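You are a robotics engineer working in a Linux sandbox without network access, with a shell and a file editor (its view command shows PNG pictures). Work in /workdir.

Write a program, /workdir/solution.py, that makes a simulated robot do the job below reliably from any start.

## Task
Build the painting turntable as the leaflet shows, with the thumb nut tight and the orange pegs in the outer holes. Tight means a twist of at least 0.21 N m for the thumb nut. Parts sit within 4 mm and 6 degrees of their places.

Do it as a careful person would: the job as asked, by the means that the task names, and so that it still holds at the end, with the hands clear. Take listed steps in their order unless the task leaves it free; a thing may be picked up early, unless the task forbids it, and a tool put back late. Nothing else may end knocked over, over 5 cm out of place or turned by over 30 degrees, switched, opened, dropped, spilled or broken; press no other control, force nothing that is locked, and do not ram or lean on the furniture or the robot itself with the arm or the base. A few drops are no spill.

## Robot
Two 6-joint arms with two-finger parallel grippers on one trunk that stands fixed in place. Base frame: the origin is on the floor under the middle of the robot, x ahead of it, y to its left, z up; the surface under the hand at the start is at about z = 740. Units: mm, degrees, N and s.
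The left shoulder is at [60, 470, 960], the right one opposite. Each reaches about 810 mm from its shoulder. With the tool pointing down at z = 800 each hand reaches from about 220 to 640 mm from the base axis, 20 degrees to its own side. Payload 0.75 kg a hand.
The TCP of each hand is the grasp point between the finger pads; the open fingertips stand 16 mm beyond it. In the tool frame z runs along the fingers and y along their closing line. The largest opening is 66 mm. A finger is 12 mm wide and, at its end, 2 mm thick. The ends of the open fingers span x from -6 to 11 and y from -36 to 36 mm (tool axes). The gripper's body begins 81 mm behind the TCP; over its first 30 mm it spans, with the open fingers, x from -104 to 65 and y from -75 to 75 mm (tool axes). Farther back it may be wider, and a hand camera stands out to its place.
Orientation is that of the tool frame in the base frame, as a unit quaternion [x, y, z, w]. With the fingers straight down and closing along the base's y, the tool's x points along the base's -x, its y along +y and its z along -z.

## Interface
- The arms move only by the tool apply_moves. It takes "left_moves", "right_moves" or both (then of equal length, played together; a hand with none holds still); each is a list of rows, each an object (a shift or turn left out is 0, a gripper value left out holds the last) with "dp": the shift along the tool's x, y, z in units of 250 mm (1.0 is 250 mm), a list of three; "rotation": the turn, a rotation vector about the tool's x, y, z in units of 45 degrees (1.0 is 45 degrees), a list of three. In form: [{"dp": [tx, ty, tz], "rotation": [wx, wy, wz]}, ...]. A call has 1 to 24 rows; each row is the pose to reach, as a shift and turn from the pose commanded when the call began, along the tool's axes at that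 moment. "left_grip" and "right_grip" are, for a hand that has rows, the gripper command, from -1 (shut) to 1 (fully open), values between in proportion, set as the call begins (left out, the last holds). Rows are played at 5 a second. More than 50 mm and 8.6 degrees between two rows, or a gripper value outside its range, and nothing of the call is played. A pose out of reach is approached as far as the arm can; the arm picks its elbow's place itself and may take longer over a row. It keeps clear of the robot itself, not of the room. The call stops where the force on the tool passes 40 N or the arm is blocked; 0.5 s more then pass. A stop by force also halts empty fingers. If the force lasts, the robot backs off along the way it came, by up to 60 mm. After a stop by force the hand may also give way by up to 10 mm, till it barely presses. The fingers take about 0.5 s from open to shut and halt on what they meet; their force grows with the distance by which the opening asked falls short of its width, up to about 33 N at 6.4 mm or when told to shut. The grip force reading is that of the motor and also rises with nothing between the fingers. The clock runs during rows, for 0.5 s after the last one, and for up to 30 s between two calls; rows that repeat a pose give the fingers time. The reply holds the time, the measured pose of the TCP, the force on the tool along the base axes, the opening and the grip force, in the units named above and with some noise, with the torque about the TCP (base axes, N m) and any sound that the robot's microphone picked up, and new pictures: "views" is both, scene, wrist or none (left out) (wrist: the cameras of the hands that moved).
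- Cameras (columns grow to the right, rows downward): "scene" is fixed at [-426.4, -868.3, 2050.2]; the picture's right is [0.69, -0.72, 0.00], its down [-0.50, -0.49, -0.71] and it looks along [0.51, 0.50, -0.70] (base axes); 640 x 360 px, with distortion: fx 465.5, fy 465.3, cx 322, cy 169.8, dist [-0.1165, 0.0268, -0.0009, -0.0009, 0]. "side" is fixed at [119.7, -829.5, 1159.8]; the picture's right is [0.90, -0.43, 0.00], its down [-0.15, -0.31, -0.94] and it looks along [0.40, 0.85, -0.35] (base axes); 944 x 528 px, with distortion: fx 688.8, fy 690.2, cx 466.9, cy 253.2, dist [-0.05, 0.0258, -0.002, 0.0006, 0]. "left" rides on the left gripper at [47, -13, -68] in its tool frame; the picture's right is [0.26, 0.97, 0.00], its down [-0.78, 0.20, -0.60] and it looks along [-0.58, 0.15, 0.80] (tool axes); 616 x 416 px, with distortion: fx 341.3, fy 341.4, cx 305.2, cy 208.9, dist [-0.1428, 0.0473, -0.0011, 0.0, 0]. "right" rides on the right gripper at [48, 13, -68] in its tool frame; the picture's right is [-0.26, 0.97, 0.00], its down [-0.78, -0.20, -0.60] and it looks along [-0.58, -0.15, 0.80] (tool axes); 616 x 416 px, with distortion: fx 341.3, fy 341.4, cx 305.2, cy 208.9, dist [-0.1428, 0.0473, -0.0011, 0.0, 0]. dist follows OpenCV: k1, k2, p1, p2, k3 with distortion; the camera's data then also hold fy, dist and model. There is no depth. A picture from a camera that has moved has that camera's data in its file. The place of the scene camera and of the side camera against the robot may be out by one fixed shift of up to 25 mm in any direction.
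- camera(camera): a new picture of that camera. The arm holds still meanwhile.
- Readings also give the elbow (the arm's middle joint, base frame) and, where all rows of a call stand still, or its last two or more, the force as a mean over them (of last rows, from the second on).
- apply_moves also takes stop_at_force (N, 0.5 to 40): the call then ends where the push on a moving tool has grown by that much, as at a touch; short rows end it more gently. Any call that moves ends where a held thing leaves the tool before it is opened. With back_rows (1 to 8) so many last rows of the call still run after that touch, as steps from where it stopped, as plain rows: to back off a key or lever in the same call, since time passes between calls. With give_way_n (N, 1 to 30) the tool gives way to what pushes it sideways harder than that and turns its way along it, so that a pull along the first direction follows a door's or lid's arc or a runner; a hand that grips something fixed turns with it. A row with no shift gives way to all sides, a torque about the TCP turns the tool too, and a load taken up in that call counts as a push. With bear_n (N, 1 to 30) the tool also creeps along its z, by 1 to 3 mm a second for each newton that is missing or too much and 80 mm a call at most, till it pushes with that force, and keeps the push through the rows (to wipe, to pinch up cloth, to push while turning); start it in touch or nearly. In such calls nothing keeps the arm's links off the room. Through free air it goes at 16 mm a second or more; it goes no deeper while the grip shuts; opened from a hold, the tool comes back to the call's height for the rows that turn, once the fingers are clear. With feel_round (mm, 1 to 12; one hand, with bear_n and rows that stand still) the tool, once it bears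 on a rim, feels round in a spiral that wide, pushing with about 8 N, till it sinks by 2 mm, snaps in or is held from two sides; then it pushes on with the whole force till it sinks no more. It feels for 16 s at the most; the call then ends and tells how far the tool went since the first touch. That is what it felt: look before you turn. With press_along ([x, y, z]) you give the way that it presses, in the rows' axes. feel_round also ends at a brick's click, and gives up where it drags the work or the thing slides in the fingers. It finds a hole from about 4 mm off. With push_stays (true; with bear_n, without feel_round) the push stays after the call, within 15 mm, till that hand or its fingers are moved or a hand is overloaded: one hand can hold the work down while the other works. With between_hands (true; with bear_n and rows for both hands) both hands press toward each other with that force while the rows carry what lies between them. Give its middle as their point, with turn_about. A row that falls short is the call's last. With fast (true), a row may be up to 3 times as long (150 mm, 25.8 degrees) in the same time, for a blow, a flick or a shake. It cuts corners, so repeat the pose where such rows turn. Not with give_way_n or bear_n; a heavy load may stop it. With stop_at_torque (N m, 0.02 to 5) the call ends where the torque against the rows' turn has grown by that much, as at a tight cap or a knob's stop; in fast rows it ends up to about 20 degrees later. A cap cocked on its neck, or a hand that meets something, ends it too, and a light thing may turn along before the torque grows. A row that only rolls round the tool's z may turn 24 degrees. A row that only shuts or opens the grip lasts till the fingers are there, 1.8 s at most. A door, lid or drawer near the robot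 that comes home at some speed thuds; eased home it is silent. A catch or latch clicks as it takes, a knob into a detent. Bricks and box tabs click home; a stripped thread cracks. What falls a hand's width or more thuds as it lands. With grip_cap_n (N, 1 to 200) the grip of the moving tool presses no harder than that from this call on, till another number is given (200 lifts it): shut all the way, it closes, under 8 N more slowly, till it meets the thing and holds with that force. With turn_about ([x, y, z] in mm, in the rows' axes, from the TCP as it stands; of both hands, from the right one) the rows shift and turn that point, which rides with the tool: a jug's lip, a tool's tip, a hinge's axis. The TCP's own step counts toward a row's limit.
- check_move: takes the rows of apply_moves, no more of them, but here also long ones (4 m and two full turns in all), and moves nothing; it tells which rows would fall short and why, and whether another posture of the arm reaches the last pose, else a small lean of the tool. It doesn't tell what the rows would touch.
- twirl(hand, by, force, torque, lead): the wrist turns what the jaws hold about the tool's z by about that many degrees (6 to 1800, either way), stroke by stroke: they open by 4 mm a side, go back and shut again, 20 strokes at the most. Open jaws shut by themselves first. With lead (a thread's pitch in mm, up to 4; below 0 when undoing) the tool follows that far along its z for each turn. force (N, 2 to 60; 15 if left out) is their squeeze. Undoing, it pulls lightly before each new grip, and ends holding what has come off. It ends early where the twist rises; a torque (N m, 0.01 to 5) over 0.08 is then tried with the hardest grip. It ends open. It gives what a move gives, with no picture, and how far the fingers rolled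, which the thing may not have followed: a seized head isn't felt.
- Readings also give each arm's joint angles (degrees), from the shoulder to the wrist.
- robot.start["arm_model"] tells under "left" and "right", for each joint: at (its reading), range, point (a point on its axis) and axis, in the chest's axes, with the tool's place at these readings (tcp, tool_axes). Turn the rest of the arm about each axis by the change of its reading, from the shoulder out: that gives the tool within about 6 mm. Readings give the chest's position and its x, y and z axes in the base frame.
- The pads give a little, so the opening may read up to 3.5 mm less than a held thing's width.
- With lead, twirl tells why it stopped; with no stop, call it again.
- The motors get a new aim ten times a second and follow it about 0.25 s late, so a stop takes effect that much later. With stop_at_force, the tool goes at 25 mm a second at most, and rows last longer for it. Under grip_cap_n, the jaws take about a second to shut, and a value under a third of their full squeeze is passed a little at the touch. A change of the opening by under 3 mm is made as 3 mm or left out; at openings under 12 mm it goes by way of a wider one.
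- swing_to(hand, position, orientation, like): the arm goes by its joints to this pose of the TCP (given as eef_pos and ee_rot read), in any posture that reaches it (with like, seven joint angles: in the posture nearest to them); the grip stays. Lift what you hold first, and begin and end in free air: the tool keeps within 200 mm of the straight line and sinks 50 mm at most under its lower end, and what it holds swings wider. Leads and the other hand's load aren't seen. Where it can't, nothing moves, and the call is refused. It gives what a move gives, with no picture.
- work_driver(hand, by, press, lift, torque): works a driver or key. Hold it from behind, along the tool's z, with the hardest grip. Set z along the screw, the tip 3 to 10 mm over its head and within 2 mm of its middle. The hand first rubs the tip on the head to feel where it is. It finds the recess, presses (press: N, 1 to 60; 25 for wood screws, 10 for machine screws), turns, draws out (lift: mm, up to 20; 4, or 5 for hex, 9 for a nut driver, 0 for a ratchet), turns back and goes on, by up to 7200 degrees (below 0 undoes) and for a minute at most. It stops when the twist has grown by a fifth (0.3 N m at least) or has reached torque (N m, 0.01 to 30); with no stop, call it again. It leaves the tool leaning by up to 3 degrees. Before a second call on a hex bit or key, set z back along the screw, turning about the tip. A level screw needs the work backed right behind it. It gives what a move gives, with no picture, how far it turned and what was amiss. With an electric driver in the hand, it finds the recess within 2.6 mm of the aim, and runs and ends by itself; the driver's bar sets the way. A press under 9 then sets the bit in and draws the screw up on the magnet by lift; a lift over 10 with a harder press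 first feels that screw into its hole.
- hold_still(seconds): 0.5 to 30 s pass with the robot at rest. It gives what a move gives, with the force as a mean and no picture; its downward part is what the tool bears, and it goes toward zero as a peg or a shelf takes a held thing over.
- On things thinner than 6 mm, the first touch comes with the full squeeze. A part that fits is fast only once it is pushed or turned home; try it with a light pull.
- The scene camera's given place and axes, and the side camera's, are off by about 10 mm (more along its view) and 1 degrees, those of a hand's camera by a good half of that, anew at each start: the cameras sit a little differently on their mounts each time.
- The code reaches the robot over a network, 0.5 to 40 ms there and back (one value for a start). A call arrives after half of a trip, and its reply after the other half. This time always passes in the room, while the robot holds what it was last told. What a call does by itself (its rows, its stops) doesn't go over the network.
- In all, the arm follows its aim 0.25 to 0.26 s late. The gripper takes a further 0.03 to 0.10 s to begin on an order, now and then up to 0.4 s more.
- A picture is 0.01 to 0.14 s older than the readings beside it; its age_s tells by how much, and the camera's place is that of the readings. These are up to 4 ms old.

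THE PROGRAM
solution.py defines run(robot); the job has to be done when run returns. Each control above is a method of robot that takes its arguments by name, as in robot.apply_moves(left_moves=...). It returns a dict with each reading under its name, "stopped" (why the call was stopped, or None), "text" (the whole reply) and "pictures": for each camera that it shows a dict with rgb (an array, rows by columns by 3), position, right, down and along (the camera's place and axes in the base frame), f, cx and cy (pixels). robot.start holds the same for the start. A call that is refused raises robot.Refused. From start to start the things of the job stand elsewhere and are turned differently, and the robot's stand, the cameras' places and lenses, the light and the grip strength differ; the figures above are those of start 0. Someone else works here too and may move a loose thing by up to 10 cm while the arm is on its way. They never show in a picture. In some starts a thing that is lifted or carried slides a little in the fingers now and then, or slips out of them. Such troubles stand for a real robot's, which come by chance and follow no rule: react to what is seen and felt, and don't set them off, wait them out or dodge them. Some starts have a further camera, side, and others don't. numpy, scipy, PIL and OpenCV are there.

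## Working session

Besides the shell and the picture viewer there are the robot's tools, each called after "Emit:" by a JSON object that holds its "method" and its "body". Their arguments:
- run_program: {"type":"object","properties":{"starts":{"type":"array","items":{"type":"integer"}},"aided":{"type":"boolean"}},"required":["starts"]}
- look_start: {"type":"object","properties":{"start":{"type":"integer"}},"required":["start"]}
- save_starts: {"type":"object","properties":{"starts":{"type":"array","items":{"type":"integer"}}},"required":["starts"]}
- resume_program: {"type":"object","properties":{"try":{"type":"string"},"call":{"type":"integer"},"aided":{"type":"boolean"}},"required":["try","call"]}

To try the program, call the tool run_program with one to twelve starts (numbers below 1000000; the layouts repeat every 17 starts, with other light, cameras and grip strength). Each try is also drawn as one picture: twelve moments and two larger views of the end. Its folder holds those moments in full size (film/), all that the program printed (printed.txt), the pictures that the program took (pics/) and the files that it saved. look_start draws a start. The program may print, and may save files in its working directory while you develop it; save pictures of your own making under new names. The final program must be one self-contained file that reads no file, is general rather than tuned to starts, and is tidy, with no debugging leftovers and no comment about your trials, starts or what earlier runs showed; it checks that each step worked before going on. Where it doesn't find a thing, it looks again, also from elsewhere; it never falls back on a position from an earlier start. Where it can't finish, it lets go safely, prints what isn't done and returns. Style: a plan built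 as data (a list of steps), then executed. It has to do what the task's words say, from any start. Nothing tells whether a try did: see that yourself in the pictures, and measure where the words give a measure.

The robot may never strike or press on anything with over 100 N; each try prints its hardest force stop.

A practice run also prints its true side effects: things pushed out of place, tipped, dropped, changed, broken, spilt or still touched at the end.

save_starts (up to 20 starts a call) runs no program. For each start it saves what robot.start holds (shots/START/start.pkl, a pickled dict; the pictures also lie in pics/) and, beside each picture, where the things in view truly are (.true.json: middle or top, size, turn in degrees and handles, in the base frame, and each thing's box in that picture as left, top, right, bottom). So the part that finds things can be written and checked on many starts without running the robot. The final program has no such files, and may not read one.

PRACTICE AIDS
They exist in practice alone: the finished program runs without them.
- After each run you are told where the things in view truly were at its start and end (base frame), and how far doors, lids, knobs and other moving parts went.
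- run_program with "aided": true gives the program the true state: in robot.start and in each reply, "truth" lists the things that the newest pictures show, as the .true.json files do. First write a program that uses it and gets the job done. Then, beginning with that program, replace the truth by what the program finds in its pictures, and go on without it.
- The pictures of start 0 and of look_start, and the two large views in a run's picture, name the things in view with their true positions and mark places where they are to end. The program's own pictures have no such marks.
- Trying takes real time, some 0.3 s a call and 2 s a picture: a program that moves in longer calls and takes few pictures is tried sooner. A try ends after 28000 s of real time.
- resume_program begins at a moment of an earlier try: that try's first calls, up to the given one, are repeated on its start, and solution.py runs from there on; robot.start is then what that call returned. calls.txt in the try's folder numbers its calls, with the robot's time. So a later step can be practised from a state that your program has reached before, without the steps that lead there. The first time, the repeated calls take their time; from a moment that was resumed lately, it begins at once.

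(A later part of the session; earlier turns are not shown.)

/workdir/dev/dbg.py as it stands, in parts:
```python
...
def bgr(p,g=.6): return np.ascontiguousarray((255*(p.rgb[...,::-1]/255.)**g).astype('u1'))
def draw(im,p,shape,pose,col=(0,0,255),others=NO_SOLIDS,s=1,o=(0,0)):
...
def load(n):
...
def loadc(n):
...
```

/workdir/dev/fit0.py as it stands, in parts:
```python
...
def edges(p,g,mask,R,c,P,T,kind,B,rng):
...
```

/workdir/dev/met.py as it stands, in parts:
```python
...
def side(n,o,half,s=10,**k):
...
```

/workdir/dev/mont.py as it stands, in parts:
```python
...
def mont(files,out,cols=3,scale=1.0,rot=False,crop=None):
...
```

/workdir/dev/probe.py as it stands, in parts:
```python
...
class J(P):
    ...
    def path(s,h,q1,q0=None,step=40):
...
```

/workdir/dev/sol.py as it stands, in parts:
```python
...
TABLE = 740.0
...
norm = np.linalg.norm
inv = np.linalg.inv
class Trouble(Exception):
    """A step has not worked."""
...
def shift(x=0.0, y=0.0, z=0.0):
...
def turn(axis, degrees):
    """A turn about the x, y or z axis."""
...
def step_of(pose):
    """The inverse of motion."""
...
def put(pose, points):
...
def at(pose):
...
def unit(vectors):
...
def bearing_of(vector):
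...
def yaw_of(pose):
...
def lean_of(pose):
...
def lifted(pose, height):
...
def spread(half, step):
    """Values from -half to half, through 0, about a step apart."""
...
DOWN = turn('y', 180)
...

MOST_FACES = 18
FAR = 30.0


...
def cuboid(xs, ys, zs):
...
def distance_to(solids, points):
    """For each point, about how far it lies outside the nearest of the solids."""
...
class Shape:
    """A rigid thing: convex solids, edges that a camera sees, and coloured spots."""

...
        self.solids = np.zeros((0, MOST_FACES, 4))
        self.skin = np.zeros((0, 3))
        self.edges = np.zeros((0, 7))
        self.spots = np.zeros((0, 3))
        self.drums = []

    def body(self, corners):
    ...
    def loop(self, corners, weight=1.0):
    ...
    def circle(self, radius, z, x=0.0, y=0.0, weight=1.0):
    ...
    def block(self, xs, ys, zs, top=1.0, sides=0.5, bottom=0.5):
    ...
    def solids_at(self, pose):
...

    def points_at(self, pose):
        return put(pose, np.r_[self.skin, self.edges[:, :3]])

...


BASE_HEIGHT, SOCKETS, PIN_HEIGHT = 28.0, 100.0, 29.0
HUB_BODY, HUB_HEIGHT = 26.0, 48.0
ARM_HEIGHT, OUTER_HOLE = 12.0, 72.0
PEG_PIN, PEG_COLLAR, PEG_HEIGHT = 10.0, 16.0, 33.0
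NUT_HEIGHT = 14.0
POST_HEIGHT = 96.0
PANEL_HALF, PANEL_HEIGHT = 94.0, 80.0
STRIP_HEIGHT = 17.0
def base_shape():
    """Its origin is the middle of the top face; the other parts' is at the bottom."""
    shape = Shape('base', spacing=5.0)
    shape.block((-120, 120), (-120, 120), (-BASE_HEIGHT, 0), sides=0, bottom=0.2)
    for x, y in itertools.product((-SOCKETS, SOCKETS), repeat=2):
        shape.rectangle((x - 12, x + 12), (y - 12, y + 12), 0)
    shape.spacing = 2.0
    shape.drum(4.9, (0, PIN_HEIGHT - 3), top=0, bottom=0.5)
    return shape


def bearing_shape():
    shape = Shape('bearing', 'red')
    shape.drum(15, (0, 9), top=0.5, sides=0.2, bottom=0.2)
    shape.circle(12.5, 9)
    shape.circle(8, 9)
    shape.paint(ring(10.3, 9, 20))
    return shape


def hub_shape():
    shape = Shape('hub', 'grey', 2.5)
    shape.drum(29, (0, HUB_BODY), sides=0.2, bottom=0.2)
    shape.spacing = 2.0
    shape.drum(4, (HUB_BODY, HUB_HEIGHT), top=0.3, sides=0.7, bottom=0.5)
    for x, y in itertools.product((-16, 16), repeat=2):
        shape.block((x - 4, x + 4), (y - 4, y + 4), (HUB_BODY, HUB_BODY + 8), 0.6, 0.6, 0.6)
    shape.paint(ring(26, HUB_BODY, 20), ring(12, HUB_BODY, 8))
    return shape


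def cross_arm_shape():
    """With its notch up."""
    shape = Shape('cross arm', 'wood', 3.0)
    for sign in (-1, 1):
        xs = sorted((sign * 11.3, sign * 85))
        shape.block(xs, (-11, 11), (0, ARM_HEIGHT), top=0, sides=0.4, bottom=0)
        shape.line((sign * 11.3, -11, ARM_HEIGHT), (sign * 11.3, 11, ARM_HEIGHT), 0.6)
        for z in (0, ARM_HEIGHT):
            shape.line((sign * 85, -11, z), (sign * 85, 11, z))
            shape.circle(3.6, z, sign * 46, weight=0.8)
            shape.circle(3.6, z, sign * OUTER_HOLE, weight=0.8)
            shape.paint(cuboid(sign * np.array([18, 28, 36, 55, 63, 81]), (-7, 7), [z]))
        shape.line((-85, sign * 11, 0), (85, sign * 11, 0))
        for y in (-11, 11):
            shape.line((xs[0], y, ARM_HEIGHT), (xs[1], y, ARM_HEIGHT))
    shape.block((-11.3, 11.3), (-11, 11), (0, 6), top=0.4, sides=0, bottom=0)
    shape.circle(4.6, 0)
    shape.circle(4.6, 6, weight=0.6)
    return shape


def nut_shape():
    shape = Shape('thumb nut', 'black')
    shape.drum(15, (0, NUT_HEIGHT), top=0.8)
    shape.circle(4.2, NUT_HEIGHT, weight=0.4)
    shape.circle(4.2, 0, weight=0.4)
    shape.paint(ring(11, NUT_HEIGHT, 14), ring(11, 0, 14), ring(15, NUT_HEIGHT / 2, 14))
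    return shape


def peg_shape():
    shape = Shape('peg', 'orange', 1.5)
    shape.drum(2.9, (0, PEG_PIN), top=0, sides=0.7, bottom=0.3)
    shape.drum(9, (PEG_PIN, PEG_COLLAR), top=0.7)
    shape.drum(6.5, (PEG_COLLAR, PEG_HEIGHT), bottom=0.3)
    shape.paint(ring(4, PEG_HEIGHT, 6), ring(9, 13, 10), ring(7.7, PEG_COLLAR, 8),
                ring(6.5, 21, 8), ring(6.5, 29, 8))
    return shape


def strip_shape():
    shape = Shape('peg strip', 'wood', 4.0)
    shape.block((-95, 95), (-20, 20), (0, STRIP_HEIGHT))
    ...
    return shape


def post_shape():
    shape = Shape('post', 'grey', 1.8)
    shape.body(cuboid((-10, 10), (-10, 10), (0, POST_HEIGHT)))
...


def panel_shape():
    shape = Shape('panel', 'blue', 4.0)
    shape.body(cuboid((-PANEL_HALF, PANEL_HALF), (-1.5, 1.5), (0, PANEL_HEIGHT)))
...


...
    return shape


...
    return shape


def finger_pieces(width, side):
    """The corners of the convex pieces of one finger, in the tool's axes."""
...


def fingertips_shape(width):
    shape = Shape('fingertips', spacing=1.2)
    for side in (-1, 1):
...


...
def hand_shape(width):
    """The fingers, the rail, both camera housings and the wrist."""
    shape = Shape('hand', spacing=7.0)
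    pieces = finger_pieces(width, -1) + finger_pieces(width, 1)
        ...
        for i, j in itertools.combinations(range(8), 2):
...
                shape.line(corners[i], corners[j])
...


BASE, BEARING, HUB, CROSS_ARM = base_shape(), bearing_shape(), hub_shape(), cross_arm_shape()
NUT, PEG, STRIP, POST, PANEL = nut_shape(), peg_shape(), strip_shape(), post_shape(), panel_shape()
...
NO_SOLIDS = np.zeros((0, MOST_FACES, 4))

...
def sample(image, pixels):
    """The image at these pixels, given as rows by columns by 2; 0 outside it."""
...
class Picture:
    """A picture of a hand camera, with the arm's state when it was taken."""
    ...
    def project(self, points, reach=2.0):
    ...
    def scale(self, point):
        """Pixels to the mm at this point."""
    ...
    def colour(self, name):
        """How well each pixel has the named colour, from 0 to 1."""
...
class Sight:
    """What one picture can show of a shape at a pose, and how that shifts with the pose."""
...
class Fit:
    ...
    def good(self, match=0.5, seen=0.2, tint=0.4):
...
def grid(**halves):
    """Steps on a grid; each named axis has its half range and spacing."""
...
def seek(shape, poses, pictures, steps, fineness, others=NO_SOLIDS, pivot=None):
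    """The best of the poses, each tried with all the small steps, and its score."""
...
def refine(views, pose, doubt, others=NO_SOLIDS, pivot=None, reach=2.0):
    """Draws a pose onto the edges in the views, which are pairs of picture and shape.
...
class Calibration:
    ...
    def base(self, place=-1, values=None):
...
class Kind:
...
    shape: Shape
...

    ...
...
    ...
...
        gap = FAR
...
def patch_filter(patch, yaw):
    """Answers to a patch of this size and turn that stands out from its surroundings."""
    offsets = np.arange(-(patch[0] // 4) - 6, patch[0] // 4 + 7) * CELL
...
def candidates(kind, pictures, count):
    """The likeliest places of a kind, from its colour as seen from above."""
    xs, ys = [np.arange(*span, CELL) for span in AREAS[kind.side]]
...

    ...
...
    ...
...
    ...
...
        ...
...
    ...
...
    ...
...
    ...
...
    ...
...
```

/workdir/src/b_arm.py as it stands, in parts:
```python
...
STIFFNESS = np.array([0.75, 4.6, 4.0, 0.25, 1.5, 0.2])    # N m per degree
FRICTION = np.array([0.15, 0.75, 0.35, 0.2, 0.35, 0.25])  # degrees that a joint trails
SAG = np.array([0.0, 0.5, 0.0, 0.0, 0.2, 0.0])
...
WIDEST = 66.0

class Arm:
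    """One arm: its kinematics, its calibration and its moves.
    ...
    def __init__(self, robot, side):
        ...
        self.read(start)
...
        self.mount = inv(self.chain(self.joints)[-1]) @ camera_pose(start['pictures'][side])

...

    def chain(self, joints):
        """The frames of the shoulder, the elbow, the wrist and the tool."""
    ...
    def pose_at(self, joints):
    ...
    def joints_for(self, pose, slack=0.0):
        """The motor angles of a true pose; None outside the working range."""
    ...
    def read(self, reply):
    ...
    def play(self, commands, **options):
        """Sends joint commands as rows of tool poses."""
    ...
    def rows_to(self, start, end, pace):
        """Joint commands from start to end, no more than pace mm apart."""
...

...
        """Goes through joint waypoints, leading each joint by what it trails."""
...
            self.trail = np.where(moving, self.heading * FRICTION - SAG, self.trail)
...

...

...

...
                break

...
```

View /workdir/tmp/a.png

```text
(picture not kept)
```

```bash
cd /workdir && ls src && python3 - <<'EOF'
s=open('src/c_shapes.py').read()
s=s.replace('''    def __init__(self, colour=None, spacing=2.0):
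        self.colour, self.spacing = colour, spacing''','''    def __init__(self, name, colour=None, spacing=2.0):
        self.name, self.colour, self.spacing = name, colour, spacing''')
for old,new in [("Shape(spacing=5.0)","Shape('base', spacing=5.0)"),("Shape('red')","Shape('bearing', 'red')"),("Shape('grey', 2.5)","Shape('hub', 'grey', 2.5)"),
 ("Shape('wood', 3.0)","Shape('cross arm', 'wood', 3.0)"),("Shape('black')","Shape('thumb nut', 'black')"),("Shape('orange', 1.5)","Shape('peg', 'orange', 1.5)"),
 ("Shape('wood', 4.0)","Shape('peg strip', 'wood', 4.0)"),("Shape('grey', 1.8)","Shape('post', 'grey', 1.8)"),("Shape('blue', 4.0)","Shape('panel', 'blue', 4.0)"),
 ("Shape(spacing=1.2)","Shape('fingertips', spacing=1.2)"),("Shape(spacing=7.0)","Shape('hand', spacing=7.0)")]:
    assert old in s,old; s=s.replace(old,new)
s=s.replace('''    def points_at(self, pose):
        return put(pose, np.r_[self.skin, self.edges[:, :3]])
''','''    def points_at(self, pose):
        return put(pose, np.r_[self.skin, self.edges[:, :3]])

    def gap_to(self, points):
        """How near these points, given in its own axes, come to it; FAR at the most."""
        near = np.all((points > self.skin.min(0) - FAR) & (points < self.skin.max(0) + FAR), axis=1)
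        return min(distance_to(self.solids, points[near]).min(), FAR) if near.any() else FAR
''')
s=s.replace("MOST_FACES = 18\n","MOST_FACES = 18\nFAR = 30.0\n")
s=s.replace('''def finger_pieces(''','''def leaflet_shape():
    """Its origin is the middle of the sheet's lower edge."""
    shape = Shape('leaflet', spacing=8.0)
    foot, top = cuboid([0], (-210, 210), [0]), cuboid([148.5], (210, -210), [257.2])
    shape.loop(np.r_[foot, top])
    shape.body(np.r_[foot, top, top * (1, 1, 0)])
    return shape


def block_shape(name, xs, ys, zs, spacing):
    shape = Shape(name, spacing=spacing)
    shape.block(xs, ys, zs)
    return shape


def finger_pieces(''')
s=s.replace("def hand_shape(width):","@lru_cache(None)\ndef hand_shape(width):")
s=s.replace("            if np.sum(np.abs(corners[i] - corners[j]) > 1e-6) == 1:","            if i ^ j in (1, 2, 4):")
s=s.replace("NO_SOLIDS =","""LEAFLET = leaflet_shape()
RACK = block_shape('rack', (-72, 72), (-73, 73), (0, 28), 12.0)
STAND = block_shape('robot stand', (-300, 178), (-700, 700), (0, 98), 500.0)
NO_SOLIDS =""")
open('src/c_shapes.py','w').write(s)

s=open('src/b_arm.py').read()
a=s.index("    def follow(")
s=s[:a]+'''    def follow(self, waypoints, paces):
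        """Goes through joint waypoints, leading each joint by what it trails."""
        rows = [self.command]
        for joints, pace in zip(waypoints, paces):
            moving = np.abs(joints - self.goal) > 0.25
            self.heading = np.where(moving, np.sign(joints - self.goal), self.heading)
            self.trail = np.where(moving, self.heading * FRICTION - SAG, self.trail)
            rows += self.rows_to(rows[-1], joints + self.trail, pace)
            rows.append(rows[-1])
            self.goal = joints
        self.play(rows[1:])

    def yielding(self, force):
        """How far the commands must lead the joints to push with this force."""
        here = at(self.pose)
        levers = [(at(self.pose_at(self.joints + 0.1 * nudge)) - here) / np.radians(0.1)
                  for nudge in np.eye(6)]
        return np.array(levers) @ force / 1000 / STIFFNESS

    def steer(self, pose, learn=0.6, force=(0, 0, 0), pace=15.0):
        """One short move to a pose; what it falls short by is made up in the next."""
        goal = self.joints_for(pose, slack=1.5)
        if goal is None:
            raise Trouble('a place is out of reach')
        change = np.where(SIDEWAYS & (learn > 0), goal - self.joints, goal - self.goal)
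        heading = np.where(np.abs(change) > NOTICED, np.sign(change), self.heading)
        self.trail = self.trail + (heading - self.heading) * FRICTION
        self.goal, self.heading = goal, heading
        command = goal + self.trail + self.yielding(np.array(force, float))
        self.play(self.rows_to(self.command, command, pace))
        self.trail = self.trail + learn * (goal - self.joints)
        trace(self, pose, learn, force)  # dbg

    def settle(self, pose, within=0.5, point=(0, 0, 16), tries=7):
        """Steers until a point that rides with the tool is near enough its place."""
        for _ in range(tries):
            self.steer(pose)
            miss = put(self.pose, point) - put(pose, point)
            if norm(miss * (1, 1, 0.6)) < within and norm(step_of(inv(pose) @ self.pose)[3:]) < 1.5 * within:
                break

    def grip(self, width, **options):
        options[self.side + '_grip'] = float(np.clip(2 * width / WIDEST - 1, -1, 1))
        self.play([self.command] * 3, **options)

    def look(self):
        self.play([self.command], views='wrist')
        return Picture(self)
'''
s=s.replace("        self.command = self.joints.copy()\n        self.trail = np.zeros(6)\n        self.heading = np.zeros(6)\n","        self.start_afresh()\n        self.load = None\n")
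s=s.replace("                self.command, self.trail = self.joints.copy(), np.zeros(6)\n","                self.start_afresh()\n")
s=s.replace('''    def chain(self, joints):''','''    def start_afresh(self):
        self.command, self.goal = self.joints.copy(), self.joints.copy()
        self.trail, self.heading = np.zeros(6), np.zeros(6)

    def chain(self, joints):''')
s=s.replace("WIDEST = 66.0","SIDEWAYS = np.array([True, False, False, True, False, True])\nNOTICED = np.array([0.04, 0.05, 0.05, 0.2, 0.1, 0.3])\nWIDEST = 66.0")
open('src/b_arm.py','w').write(s)
EOF
cat > src/f_finding.py <<'EOF'


# ---------------------------------------------------------------- the parts

def turns(period, step):
    return [turn('z', angle) for angle in np.arange(0, period, step)]


@dataclass(eq=False)
class Kind:
    """How parts of one kind are found and held."""
    shape: Shape
    count: int
    side: str          # the arm on whose side they lie
    top: float         # the height at which their colour shows from above
    patch: tuple       # the length and width of that patch
    stances: list      # the ways in which one may rest on the table under the patch
    alike: list = ()   # the turns after which it is the same
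    width: float = 0   # between the fingers
    spots: list = ()   # where the fingertips may come down to, facing along y


AS_IS = [np.eye(4)]
ROUND = turns(360, 15)
FLIPPED = shift(z=ARM_HEIGHT) @ turn('x', 180)
PEG_LYING = shift(z=8.9) @ turn('y', 98.5) @ shift(z=-PEG_HEIGHT / 2)

STRIPS = Kind(STRIP, 1, 'right', STRIP_HEIGHT, (190, 40), AS_IS)
CROSS_ARMS = Kind(CROSS_ARM, 2, 'right', ARM_HEIGHT, (170, 22), AS_IS + [FLIPPED],
                  turns(360, 180), 22, [side @ shift(-34, 0, 2.5) for side in AS_IS + [FLIPPED]])
HUBS = Kind(HUB, 1, 'right', HUB_BODY, (58, 58), turns(90, 10),
            turns(360, 90), 58, [yaw @ shift(z=10) for yaw in turns(90, 15)])
BEARINGS = Kind(BEARING, 1, 'right', 9, (25, 25), AS_IS, ROUND, 30, [shift(z=1.5)])
NUTS = Kind(NUT, 1, 'right', NUT_HEIGHT, (30, 30), AS_IS, ROUND, 30, [shift(z=3)])
PEGS = Kind(PEG, 4, 'right', 20, (18, 18),
            AS_IS + [shift(z=7)] + [yaw @ PEG_LYING for yaw in turns(360, 20)],
            ROUND, 13, [shift(z=PEG_COLLAR + 2.5)])
PANELS = Kind(PANEL, 4, 'left', 8 + PANEL_HEIGHT, (188, 5), [shift(z=8)],
              turns(360, 180), 3, [shift(z=PANEL_HEIGHT - 25)])
POSTS = Kind(POST, 4, 'left', POST_HEIGHT, (20, 20), turns(90, 10),
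             turns(360, 90), 20, [shift(z=POST_HEIGHT - 25)])
KINDS = {kind.shape: kind for kind in (STRIPS, CROSS_ARMS, HUBS, BEARINGS, NUTS, PEGS, PANELS, POSTS)}


@dataclass(eq=False)
class Thing:
    shape: Shape
    pose: np.ndarray
    fitted: bool = False

    @property
    def kind(self):
        return KINDS[self.shape]

    @property
    def middle(self):
        return put(self.pose, (self.shape.skin.min(0) + self.shape.skin.max(0)) / 2)


class Bench:
    """What is known to stand on the table."""

    def __init__(self):
        self.base = Thing(BASE, shift(550, 0, TABLE + BASE_HEIGHT), fitted=True)
        self.things = [self.base, Thing(STAND, shift(z=TABLE))]

    def loose(self, shape):
        return [thing for thing in self.things if thing.shape is shape and not thing.fitted]

    def fitted(self, shape):
        return [thing for thing in self.things if thing.shape is shape and thing.fitted]

    def move_base(self, pose):
        change = pose @ inv(self.base.pose)
        for thing in self.things:
            if thing.fitted:
                thing.pose = change @ thing.pose

    def solids(self, *without):
        """All that can hide a thing from a camera."""
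        return np.vstack([NO_SOLIDS] + [thing.shape.solids_at(thing.pose) for thing in self.things
                                        if thing not in without and thing.shape not in (RACK, STAND)])

    def clearance(self, shape, pose, without=()):
        """How near a shape at this pose comes to the things on the table."""
        gap = FAR
        for thing in self.things:
            if thing not in without:
                relative = inv(thing.pose) @ pose
                gap = min(gap, thing.shape.gap_to(shape.points_at(relative)),
                          shape.gap_to(thing.shape.points_at(inv(relative))))
        return gap


# ---------------------------------------------------------------- finding things

CELL = 2.0
AREAS = {'right': ((200, 840), (-560, 170)), 'left': ((200, 860), (90, 560))}


def patch_filter(patch, yaw):
    """Answers to a patch of this size and turn that stands out from its surroundings."""
    offsets = np.arange(-(patch[0] // 4) - 6, patch[0] // 4 + 7) * CELL
    x, y, _ = np.abs(put(turn('z', -yaw), cuboid(offsets, offsets, [0]))).T
    outside = np.hypot(x, y) - patch[0] / 2
    if patch[0] != patch[1]:
        outside = np.maximum(x - patch[0] / 2, y - patch[1] / 2)
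    inner, rim = outside <= 0, (outside > 2) & (outside < 10)
    return np.float32(inner / inner.sum() - rim / rim.sum()).reshape(len(offsets), -1)


def candidates(kind, pictures, count):
    """The likeliest places of a kind, from its colour as seen from above."""
    xs, ys = [np.arange(*span, CELL) for span in AREAS[kind.side]]
    points = np.dstack(np.meshgrid(xs, ys, [TABLE + kind.top], indexing='ij'))
    total, weight = 0.0, 0.05
    for picture in pictures:
        pixels = picture.project(points)
        sharpness = (300 / norm(points - at(picture.pose), axis=2)) ** 4
        total = total + sharpness * sample(picture.colour(kind.shape.colour), pixels)
        weight = weight + sharpness * sample(picture.free, pixels)
    plan = np.float32(total / weight)
    yaws = [0] if kind.patch[0] == kind.patch[1] else np.arange(0, 180, min(4, kind.patch[1] / 2))
    best, best_yaw = np.full(plan.shape, -1.0), np.zeros(plan.shape)
    for yaw in yaws:
        answer = cv2.filter2D(plan, -1, patch_filter(kind.patch, yaw))
        best_yaw[answer > best] = yaw
        best = np.maximum(best, answer)
    for _ in range(count):
        cell = np.unravel_index(best.argmax(), best.shape)
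        if best[cell] < 0.12:
            return
        place = shift(*points[cell][:2], TABLE) @ turn('z', best_yaw[cell])
        local = np.abs(put(inv(place), points))
        best[(local[..., 0] < kind.patch[0] / 2 + 8) & (local[..., 1] < kind.patch[1] / 2 + 8)] = -1
        yield place


def best_views(shape, pose, pictures, others, count=4):
    def worth(picture):
        sight = Sight(picture, shape, pose, others)
        return sight.weights.sum() / max(sight.whole, 1) * picture.scale(at(pose))
    return sorted(pictures, key=worth, reverse=True)[:count]


RESTING = [3, 3, 1, 0.01, 0.01, 5]


def examine(shape, stances, pictures, others, half, swing=4.0, doubt=RESTING):
    """The best fit of a resting thing within half mm and swing degrees of one of the stances."""
    pictures = best_views(shape, stances[0], pictures, others)
    steps = grid(x=(half, 2.0), y=(half, 2.0), rz=(swing, 1.5))
    rough = sorted((seek(shape, [pose], pictures, steps, 2.0, others) for pose in stances),
                   key=lambda found: -found[1])
    fits = []
    for pose, score in rough[:3]:
        if score > 0.8 * rough[0][1] or not fits:
            steps = grid(x=(3, 1.0), y=(3, 1.0), rz=(6, 1.0))
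            pose, _ = seek(shape, [pose], pictures, steps, 1.0, others)
            fits.append(refine([(picture, shape) for picture in pictures], pose, doubt, others, reach=1.5))
    return max(fits, key=lambda fit: fit.match + 0.3 * fit.tint)


def find(kind, pictures, bench):
    """Adds the missing parts of a kind to the bench; returns places that may hide more."""
    doubtful = []
    for place in candidates(kind, pictures, kind.count + 3):
        known = [thing for thing in bench.things if thing.shape is kind.shape]
        if len(known) == kind.count:
            break
        if any(norm((thing.middle - at(place))[:2]) < kind.patch[1] / 2 + 7 for thing in known):
            continue
        swing = 4.0 if kind.patch[0] != kind.patch[1] else 0.0
        fit = examine(kind.shape, [place @ stance for stance in kind.stances], pictures,
                      bench.solids(), 8.0, swing)
        thing = Thing(kind.shape, fit.pose)
        note('  find', kind.shape.name, fit)  # dbg
        if fit.good(0.58, 0.3, 0.3) and all(norm(thing.middle - other.middle) > 14 for other in known):
            bench.things.append(thing)
        elif fit.tint > 0.3:
            doubtful.append(at(place))
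    return doubtful


def find_leaflet(pictures, bench):
    middle = shift(165, 0, 6 - BASE_HEIGHT) @ bench.base.pose
    pictures = best_views(LEAFLET, middle, pictures, bench.solids(), 6)
    pose, _ = seek(LEAFLET, [shift(y=y) @ middle for y in spread(100, 50)], pictures,
                   grid(x=(48, 4), y=(28, 4), rz=(9, 1.5)), 4.0, bench.solids())
    return refine([(picture, LEAFLET) for picture in pictures], pose, [5, 5, 1, 0.01, 1, 3],
                  bench.solids(), reach=5.0)
EOF
cat > src/g_handling.py <<'EOF'


# ---------------------------------------------------------------- handling things

PINCH = np.array([2.4, 0.0, 13.0])
TILTS = (0, 12, -12, 24, -24, 36, -36, 46, -46, 56, -56)
HOVER = 50.0


def hold_at(spot, tilt):
    """The tool's pose in a part's axes, with its lowest corner at the spot's height."""
    rise = 2.8 * np.cos(np.radians(tilt)) + 5.0 * abs(np.sin(np.radians(tilt)))
    return spot @ shift(z=rise) @ turn('y', tilt) @ DOWN @ shift(*-PINCH)


def view_pose(arm, point, azimuth, slant, distance, roll):
    """The tool's pose from which the camera looks at a point."""
    camera = (shift(*point) @ turn('z', -arm.sign * azimuth) @ turn('y', -slant) @ DOWN
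              @ turn('z', 90 - arm.sign * roll) @ shift(z=-distance))
    return camera @ inv(arm.mount)


@dataclass
class Load:
    thing: Thing
    pose: np.ndarray   # in the tool's axes
    width: float       # the opening that was read when it was taken


@dataclass
class Grasp:
    cost: float
    tool: np.ndarray
    opening: float


class Hands:
    """Moves the arms clear of things, and takes and sets down parts."""

    def __init__(self, robot):
        self.robot = robot
        self.arms = {side: Arm(robot, side) for side in ('right', 'left')}
        self.bench = Bench()

    def other(self, arm):
        return self.arms['left' if arm.side == 'right' else 'right']

    # -- getting about

    def room(self, arm, pose):
        """How near the hand and its load come to anything at this pose."""
        bodies, without = [(hand_shape(round(arm.width)), pose)], ()
        if arm.load:
            bodies.append((arm.load.thing.shape, pose @ arm.load.pose))
            without = (arm.load.thing,)
        return min(min(self.bench.clearance(shape, place, without), put(place, shape.skin)[:, 2].min() - TABLE)
                   for shape, place in bodies)

    def raised(self, arm, pose, height):
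        """Joint angles above a pose, drawn toward the shoulder as far as the reach needs."""
        lowest = at(pose)[2] - 16
        if arm.load:
            lowest = min(lowest, put(pose @ arm.load.pose, arm.load.thing.shape.skin)[:, 2].min())
        pose = lifted(pose, max(0.0, height - lowest))
        inward = unit((arm.shoulder - at(pose)) * (1, 1, 0))
        for distance in range(0, 200, 8):
            joints = arm.joints_for(shift(*inward * distance) @ pose, slack=4.0)
            if joints is not None:
                return joints
        return arm.joints_for(self.rest_pose(arm))

    def travel(self, arm, pose):
        """Goes to a pose by the lowest way that keeps well clear of everything."""
        goal = arm.joints_for(pose, slack=1.5)
        if goal is None:
            raise Trouble('a place is out of reach')
        enough = min(25.0, 0.85 * self.room(arm, arm.pose), 0.85 * self.room(arm, pose))
        best = -np.inf, None
        for height in (0, 800, 870, 900, 950):
            ends = [self.raised(arm, end, height) for end in (arm.pose, pose)]
            legs = [(arm.joints, ends[0], 20.0), (*ends, 42.0), (ends[1], goal, 20.0)]
            legs = [leg for leg in legs if np.abs(leg[1] - leg[0]).max() > 0.05] or legs[-1:]
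            spare = min(self.room(arm, arm.pose_at(joints))
                        - (25.0 if norm(at(arm.pose_at(joints)) - at(pose)) > 60
                           and norm(at(arm.pose_at(joints)) - at(arm.pose)) > 60 and pace > 20 else enough)
                        for start, end, pace in legs for joints in arm.rows_to(start, end, 25.0))
            if spare > best[0]:
                best = spare, legs
            if spare >= 0:
                break
        note('  travel', arm.side, height, round(best[0], 1), round(enough, 1))  # dbg
        if best[0] < -20:
            raise Trouble('there is no free way for the %s hand' % arm.side)
        arm.follow([leg[1] for leg in best[1]], [leg[2] for leg in best[1]])

    def rest_pose(self, arm):
        point = np.array([250, arm.sign * 440, 1020])
        return shift(*point) @ turn('z', bearing_of(point - arm.shoulder)) @ DOWN

    def park(self, arm):
        if norm(at(arm.pose) - at(self.rest_pose(arm))) > 30:
            self.travel(arm, self.rest_pose(arm))

    def views_of(self, arm, point, distance):
        """Reachable poses from which to look at a point, each from another side."""
        radial = -arm.sign * bearing_of(point - arm.shoulder)
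        for swing, least, roll in ((0, 0, 150), (50, 25, 60), (-50, 25, 150), (0, 35, 0), (110, 20, -90)):
            for slant in range(least, 61, 5):
                pose = view_pose(arm, point, radial + swing, slant, distance, roll)
                if arm.joints_for(pose, slack=-2.0) is not None and self.room(arm, pose) > 20:
                    yield pose
                    break

    def look_from(self, arm, pose):
        self.travel(arm, pose)
        return arm.look()

    # -- choosing grasps

    def rate(self, arm, tool, width, without, rise=HOVER):
        """The cost of opening or shutting the fingers at this pose, and the best opening."""
        joints = [arm.joints_for(lifted(tool, height), slack=-2.0) for height in (0, rise)]
        if joints[0] is None or joints[1] is None or abs(tool[2, 1]) > 0.06:
            return None
        if np.abs(joints[1] - joints[0]).max() > 40:
            return None
        strain = (max(0, 45 - joints[1][2]) / 8 + max(0, 40 - min(joints[0][4], joints[1][4])) / 6
                  + abs(joints[0][5]) / 400)
        best = None
        for spare in (22, 12):
            opening = min(round(width + spare), round(WIDEST))
            hand = hand_shape(opening)
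            gap = min(self.bench.clearance(hand, lifted(tool, height), without) for height in (4, 20, rise))
            gap = min(gap, put(tool, hand.skin[hand.skin[:, 2] < -10])[:, 2].min() - TABLE)
            cost = strain + 25 / max(gap, 0.1) + 10 / spare
            if gap > 2.0 and (best is None or cost < best.cost):
                best = Grasp(cost, tool, opening)
            if gap > 8:
                break
        return best

    def cheapest(self, arm, tools, width, without, rise=HOVER):
        rated = [self.rate(arm, tool, width, without, rise) for tool in tools]
        return min(filter(None, rated), key=lambda grasp: grasp.cost, default=None)

    def choose_grasp(self, arm, thing, places, tilts=TILTS):
        """The best way to take a thing so that it can be let go at one of the places."""
        kind, best = thing.kind, None
        for tilt in tilts:
            if best and abs(tilt) / 8 + 3 > best.cost:
                break
            for spot in kind.spots:
                hold = hold_at(spot, tilt)
                if hold[2, 2] * places[0][2, 2] > 0:
                    continue
                take = self.cheapest(arm, [thing.pose @ same @ hold for same in kind.alike],
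                                     kind.width, (thing,))
                leave = take and self.cheapest(arm, [place @ hold for place in places], kind.width, (thing,))
                if leave:
                    take.cost += leave.cost + abs(tilt) / 8
                    if best is None or take.cost < best.cost:
                        best = take
        return best
EOF
cat > build.py <<'EOF'
import glob,sys,re
src=''.join(open(f).read() for f in sorted(glob.glob('/workdir/src/[a-z]_*.py')))
open('/workdir/dev/sol.py','w').write(src+'\n\n'+open('/workdir/dev/hooks.py').read())
clean=''.join(l for l in src.splitlines(True) if not l.rstrip().endswith('# dbg'))
open('/workdir/dev/final.py','w').write(clean)
if 'final' in sys.argv: open('/workdir/solution.py','w').write(clean)
EOF
cat > dev/hooks.py <<'EOF'
import os as _os, time as _time
np.set_printoptions(suppress=True,precision=2,linewidth=200)
LOG=[None]; CALLS=[0]; SHOTS=[0]
def _fmt(x):
    if isinstance(x,Fit): return '[%s m%.2f s%.2f t%.2f]'%(_fmt(x.pose),x.match,x.seen,x.tint)
    if isinstance(x,np.ndarray) and x.shape==(4,4): return '(%.1f %.1f %.1f y%.1f l%.1f)'%(*at(x),yaw_of(x),lean_of(x))
    if isinstance(x,(float,np.floating)): return '%.2f'%x
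    return str(x)
def note(*a):
    if LOG[0]: LOG[0].write('%4d '%CALLS[0]+' '.join(map(_fmt,a))+'\n'); LOG[0].flush()
def trace(arm,pose,learn,force):
    e=put(arm.pose,[0,0,16])-put(pose,[0,0,16]); r=pose[:3,:3]@step_of(inv(pose)@arm.pose)[3:]
    note('      .',arm.side[0],'z%.1f'%at(pose)[2],'e',e.round(1),'r',r.round(1),'dq',(arm.joints-arm.goal).round(2),'tr',arm.trail.round(1),'F',arm.force.round(0),'' if learn else 'hold',np.array(force).round(0) if np.any(force) else '')
def snap(name,p,items,others=None):
    if not LOG[0]: return
    im=cv2.resize((255*(p.rgb[...,::-1]/255.)**.7).astype('u1'),None,fx=2,fy=2,interpolation=cv2.INTER_CUBIC)
    for (shape,pose),col in zip(items,[(0,0,255),(255,255,0),(255,0,255)]*5):
        si=Sight(p,shape,pose,NO_SOLIDS if others is None else others)
        for u in p.project(put(pose,si.edges[:,:3])):
            u=u*2+.5; cv2.circle(im,(int(u[0]*16),int(u[1]*16)),20,col,-1,cv2.LINE_AA,4)
    cv2.putText(im,'%d %s'%(CALLS[0],name),(5,25),0,.9,(0,255,255),2)
    _os.makedirs('snaps',exist_ok=True); cv2.imwrite('snaps/%04d_%s.jpg'%(CALLS[0],name.replace(' ','_')),im)
EOF
python3 build.py && cat > tmp/t10.py <<'EOF'
import sys; sys.path.insert(0,'/workdir/dev')
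from dbg import *
import sol
for n in map(int,sys.argv[1:]):
    A,P,B=loadc(n); t0=time.time(); bench=Bench(); bench.move_base(B); o=''
    f=find_leaflet([p for p in P if p.tag=='cal'],bench); bench.things.append(Thing(LEAFLET,f.pose))
    for k in KINDS.values():
        d=find(k,[p for p in P if p.arm.side==k.side and p.tag=='survey'],bench)
        if len(bench.loose(k.shape))<k.count: o+=' MISSING %s %d %s'%(k.shape.name,k.count-len(bench.loose(k.shape)),np.round(d).tolist())
    print(n,'%.1fs'%(time.time()-t0),'leaflet',sol._fmt(f),o,flush=True)
    pickle.dump([(t.shape.name,t.pose) for t in bench.things],open(f'tmp/bench_{n}.pkl','wb'))
EOF
(python3 tmp/t10.py 17 18 19 20 21 22 23 24 25 26 27 > tmp/o1.txt 2>&1 &  python3 tmp/t10.py 28 29 30 31 32 33 34 35 36 40 41 > tmp/o2.txt 2>&1; wait; cat tmp/o1.txt tmp/o2.txt)
```

```text
a_geometry.py
b_arm.py
c_shapes.py
d_picture.py
e_calibration.py
f_finding.py
17 12.8s leaflet [(710.6 68.9 745.6 y-0.1 l0.2) m0.79 s0.58 t1.00] 
18 15.6s leaflet [(718.2 64.1 745.7 y2.4 l0.3) m0.76 s0.70 t1.00] 
19 13.7s leaflet [(740.3 19.9 746.3 y-0.0 l0.9) m0.95 s0.67 t1.00] 
20 13.0s leaflet [(735.0 -39.8 746.2 y-1.0 l0.2) m0.88 s0.67 t1.00] 
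21 12.9s leaflet [(737.7 26.5 745.1 y-0.2 l0.3) m0.81 s0.71 t1.00] 
22 12.4s leaflet [(722.7 76.2 746.9 y-1.3 l0.2) m0.86 s0.53 t1.00]  MISSING panel 2 [[482.0, 272.0, 740.0], [492.0, 238.0, 740.0], [594.0, 256.0, 740.0]]
23 13.9s leaflet [(726.5 19.9 746.5 y1.3 l0.4) m0.89 s0.61 t1.00] 
24 12.0s leaflet [(715.7 19.0 746.3 y5.3 l0.1) m0.80 s0.57 t1.00]  MISSING panel 1 [[488.0, 230.0, 740.0]]
25 13.2s leaflet [(737.9 53.8 745.2 y-0.1 l0.3) m0.91 s0.77 t1.00]  MISSING peg 1 [[744.0, -314.0, 740.0], [724.0, -312.0, 740.0]] MISSING panel 1 [[476.0, 228.0, 740.0], [374.0, 224.0, 740.0]] MISSING post 1 [[340.0, 132.0, 740.0], [778.0, 100.0, 740.0], [544.0, 180.0, 740.0]]
26 13.0s leaflet [(737.2 18.6 745.1 y-0.4 l1.0) m0.87 s0.72 t1.00] 
27 12.3s leaflet [(737.0 22.8 744.8 y0.1 l0.0) m0.87 s0.71 t1.00] 
28 14.6s leaflet [(723.4 37.1 746.4 y0.7 l0.7) m0.79 s0.67 t1.00] 
29 15.9s leaflet [(723.6 -10.7 745.5 y2.5 l1.2) m0.87 s0.58 t1.00]  MISSING peg 2 [[466.0, -408.0, 740.0], [510.0, -406.0, 740.0]]
30 14.1s leaflet [(738.4 23.6 745.5 y0.4 l1.1) m0.89 s0.69 t1.00] 
31 12.5s leaflet [(724.8 40.4 743.6 y-3.4 l1.3) m0.87 s0.65 t1.00]  MISSING peg 1 [[680.0, -306.0, 740.0]]
32 14.5s leaflet [(738.3 -1.2 745.5 y-0.2 l0.9) m0.89 s0.61 t1.00]  MISSING peg 1 [[566.0, -376.0, 740.0]]
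33 17.5s leaflet [(712.5 49.3 746.0 y2.6 l0.6) m0.85 s0.62 t1.00]  MISSING peg 1 [[608.0, -182.0, 740.0], [766.0, -370.0, 740.0]]
34 15.2s leaflet [(711.7 69.2 746.2 y0.4 l1.0) m0.72 s0.53 t1.00]  MISSING peg 1 [[536.0, -422.0, 740.0], [656.0, -310.0, 740.0]]
35 12.8s leaflet [(718.2 63.8 746.4 y2.3 l0.4) m0.74 s0.70 t1.00]  MISSING post 1 [[712.0, 90.0, 740.0], [754.0, 122.0, 740.0], [820.0, 274.0, 740.0], [442.0, 144.0, 740.0]]
36 12.1s leaflet [(739.5 19.6 746.2 y0.1 l0.3) m0.85 s0.75 t1.00] 
40 12.4s leaflet [(726.2 20.4 746.0 y1.4 l0.7) m0.84 s0.57 t1.00] 
41 10.5s leaflet [(716.1 19.3 745.9 y5.0 l1.0) m0.89 s0.56 t1.00] 
```

```bash
cd /workdir && ls src && cat > tmp/t11.py <<'EOF'
import sys; sys.path.insert(0,'/workdir/dev')
from dbg import *
import sol
sol.LOG[0]=sys.stdout
ims=[]
for n,shape in ((22,PANEL),(24,PANEL),(29,PEG),(33,PEG),(25,POST),(35,POST)):
    A,P,B=loadc(n); bench=Bench(); bench.move_base(B); k=KINDS[shape]; print(n)
    names={s.name:s for s in list(KINDS)+[LEAFLET]}
    for nm,T in pickle.load(open(f'tmp/bench_{n}.pkl','rb')):
        if nm in names and nm!=shape.name: bench.things.append(Thing(names[nm],T))
    L=[p for p in P if p.arm.side==k.side and p.tag=='survey']
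    d=find(k,L,bench)
    T=shift(*d[0]) if shape is not POST else shift(480,380,740)
    for p in best_views(shape,T,L,NO_SOLIDS,3):
        im=bgr(p)
        for t in bench.loose(shape): draw(im,p,shape,t.pose)
        ims.append(im)
mont(ims,'tmp/a.png',3,.9)
EOF
python3 tmp/t11.py
```

```text
a_geometry.py
b_arm.py
c_shapes.py
d_picture.py
e_calibration.py
f_finding.py
g_handling.py
22
   0   find panel [(477.0 272.3 745.9 y10.9 l0.0) m0.52 s0.98 t0.45]
   0   find panel [(470.2 306.3 750.1 y10.8 l0.0) m0.78 s0.95 t0.60]
   0   find panel [(485.2 236.8 746.1 y11.0 l0.0) m0.57 s0.93 t0.53]
   0   find panel [(492.4 201.4 750.9 y10.7 l0.0) m0.67 s0.76 t0.63]
   0   find panel [(391.7 255.8 745.9 y11.0 l0.0) m0.30 s1.00 t0.27]
   0   find panel [(588.0 259.3 750.3 y10.8 l0.0) m0.32 s0.76 t0.40]
   0   find panel [(573.0 288.8 748.4 y11.0 l0.0) m0.35 s0.87 t0.20]
24
   0   find panel [(493.8 194.9 748.9 y12.2 l0.0) m0.81 s0.70 t0.55]
   0   find panel [(486.6 233.4 748.1 y12.5 l0.0) m0.38 s0.80 t0.78]
   0   find panel [(478.3 265.1 747.9 y12.2 l0.0) m0.92 s1.00 t0.45]
   0   find panel [(470.5 300.2 747.7 y12.2 l0.0) m0.90 s0.98 t0.66]
   0   find panel [(586.3 249.1 748.4 y6.9 l0.0) m0.30 s0.57 t0.34]
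   0   find panel [(586.5 215.0 749.7 y12.2 l0.0) m0.28 s0.85 t0.26]
   0   find panel [(393.7 246.7 748.3 y12.4 l0.0) m0.42 s1.00 t0.28]
29
   0   find peg [(457.5 -390.3 751.2 y121.4 l98.5) m0.86 s0.05 t1.00]
   0   find peg [(525.2 -420.1 751.4 y-35.6 l98.5) m0.63 s0.05 t1.00]
   0   find peg [(664.6 -441.1 740.9 y-2.0 l0.0) m0.81 s1.00 t0.72]
   0   find peg [(302.1 -68.4 740.8 y0.0 l0.0) m0.78 s1.00 t0.53]
   0   find peg [(581.7 -328.3 751.4 y-74.0 l98.5) m0.46 s0.66 t0.04]
   0   find peg [(755.0 -125.0 740.0 y-6.0 l0.0) m0.00 s0.00 t0.00]
33
   0   find peg [(599.5 -414.8 745.0 y-6.0 l0.0) m0.72 s1.00 t0.67]
   0   find peg [(557.1 -432.9 741.0 y-0.0 l0.0) m0.75 s0.76 t0.70]
   0   find peg [(607.9 -180.5 740.0 y-6.0 l0.0) m0.57 s1.00 t0.59]
   0   find peg [(562.7 -521.0 737.4 y-5.0 l0.0) m0.67 s1.00 t0.64]
   0   find peg [(786.7 -360.6 751.0 y22.0 l98.5) m0.43 s0.99 t0.30]
   0   find peg [(765.8 -297.6 751.2 y1.1 l98.5) m0.36 s0.68 t0.18]
   0   find peg [(569.3 -351.3 750.7 y-90.7 l98.5) m0.26 s0.92 t0.08]
25
   0   find post [(416.7 358.5 738.8 y69.7 l0.0) m0.78 s1.00 t0.97]
   0   find post [(491.5 391.4 738.5 y74.7 l0.0) m0.66 s1.00 t0.87]
   0   find post [(337.6 129.8 740.2 y68.9 l0.0) m0.16 s1.00 t0.83]
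   0   find post [(776.3 98.7 739.9 y-6.5 l0.0) m0.40 s0.57 t0.99]
   0   find post [(686.6 351.9 738.4 y35.3 l0.0) m0.84 s1.00 t0.81]
   0   find post [(815.0 125.0 740.0 y-6.0 l0.0) m0.00 s0.00 t0.00]
   0   find post [(534.7 184.0 739.4 y74.3 l0.0) m0.15 s0.71 t0.76]
35
   0   find post [(355.9 372.6 738.3 y78.1 l0.0) m0.91 s1.00 t1.00]
   0   find post [(621.3 397.0 737.0 y1.6 l0.0) m0.94 s1.00 t1.00]
   0   find post [(541.2 405.2 737.4 y30.6 l0.0) m0.94 s1.00 t1.00]
   0   find post [(712.3 90.1 739.9 y33.6 l0.0) m0.25 s0.85 t1.00]
   0   find post [(754.4 128.9 740.1 y39.6 l0.0) m0.31 s0.59 t0.86]
   0   find post [(817.1 282.3 739.8 y57.0 l0.0) m0.19 s0.51 t1.00]
   0   find post [(445.1 132.2 739.6 y1.6 l0.0) m0.34 s1.00 t1.00]
```

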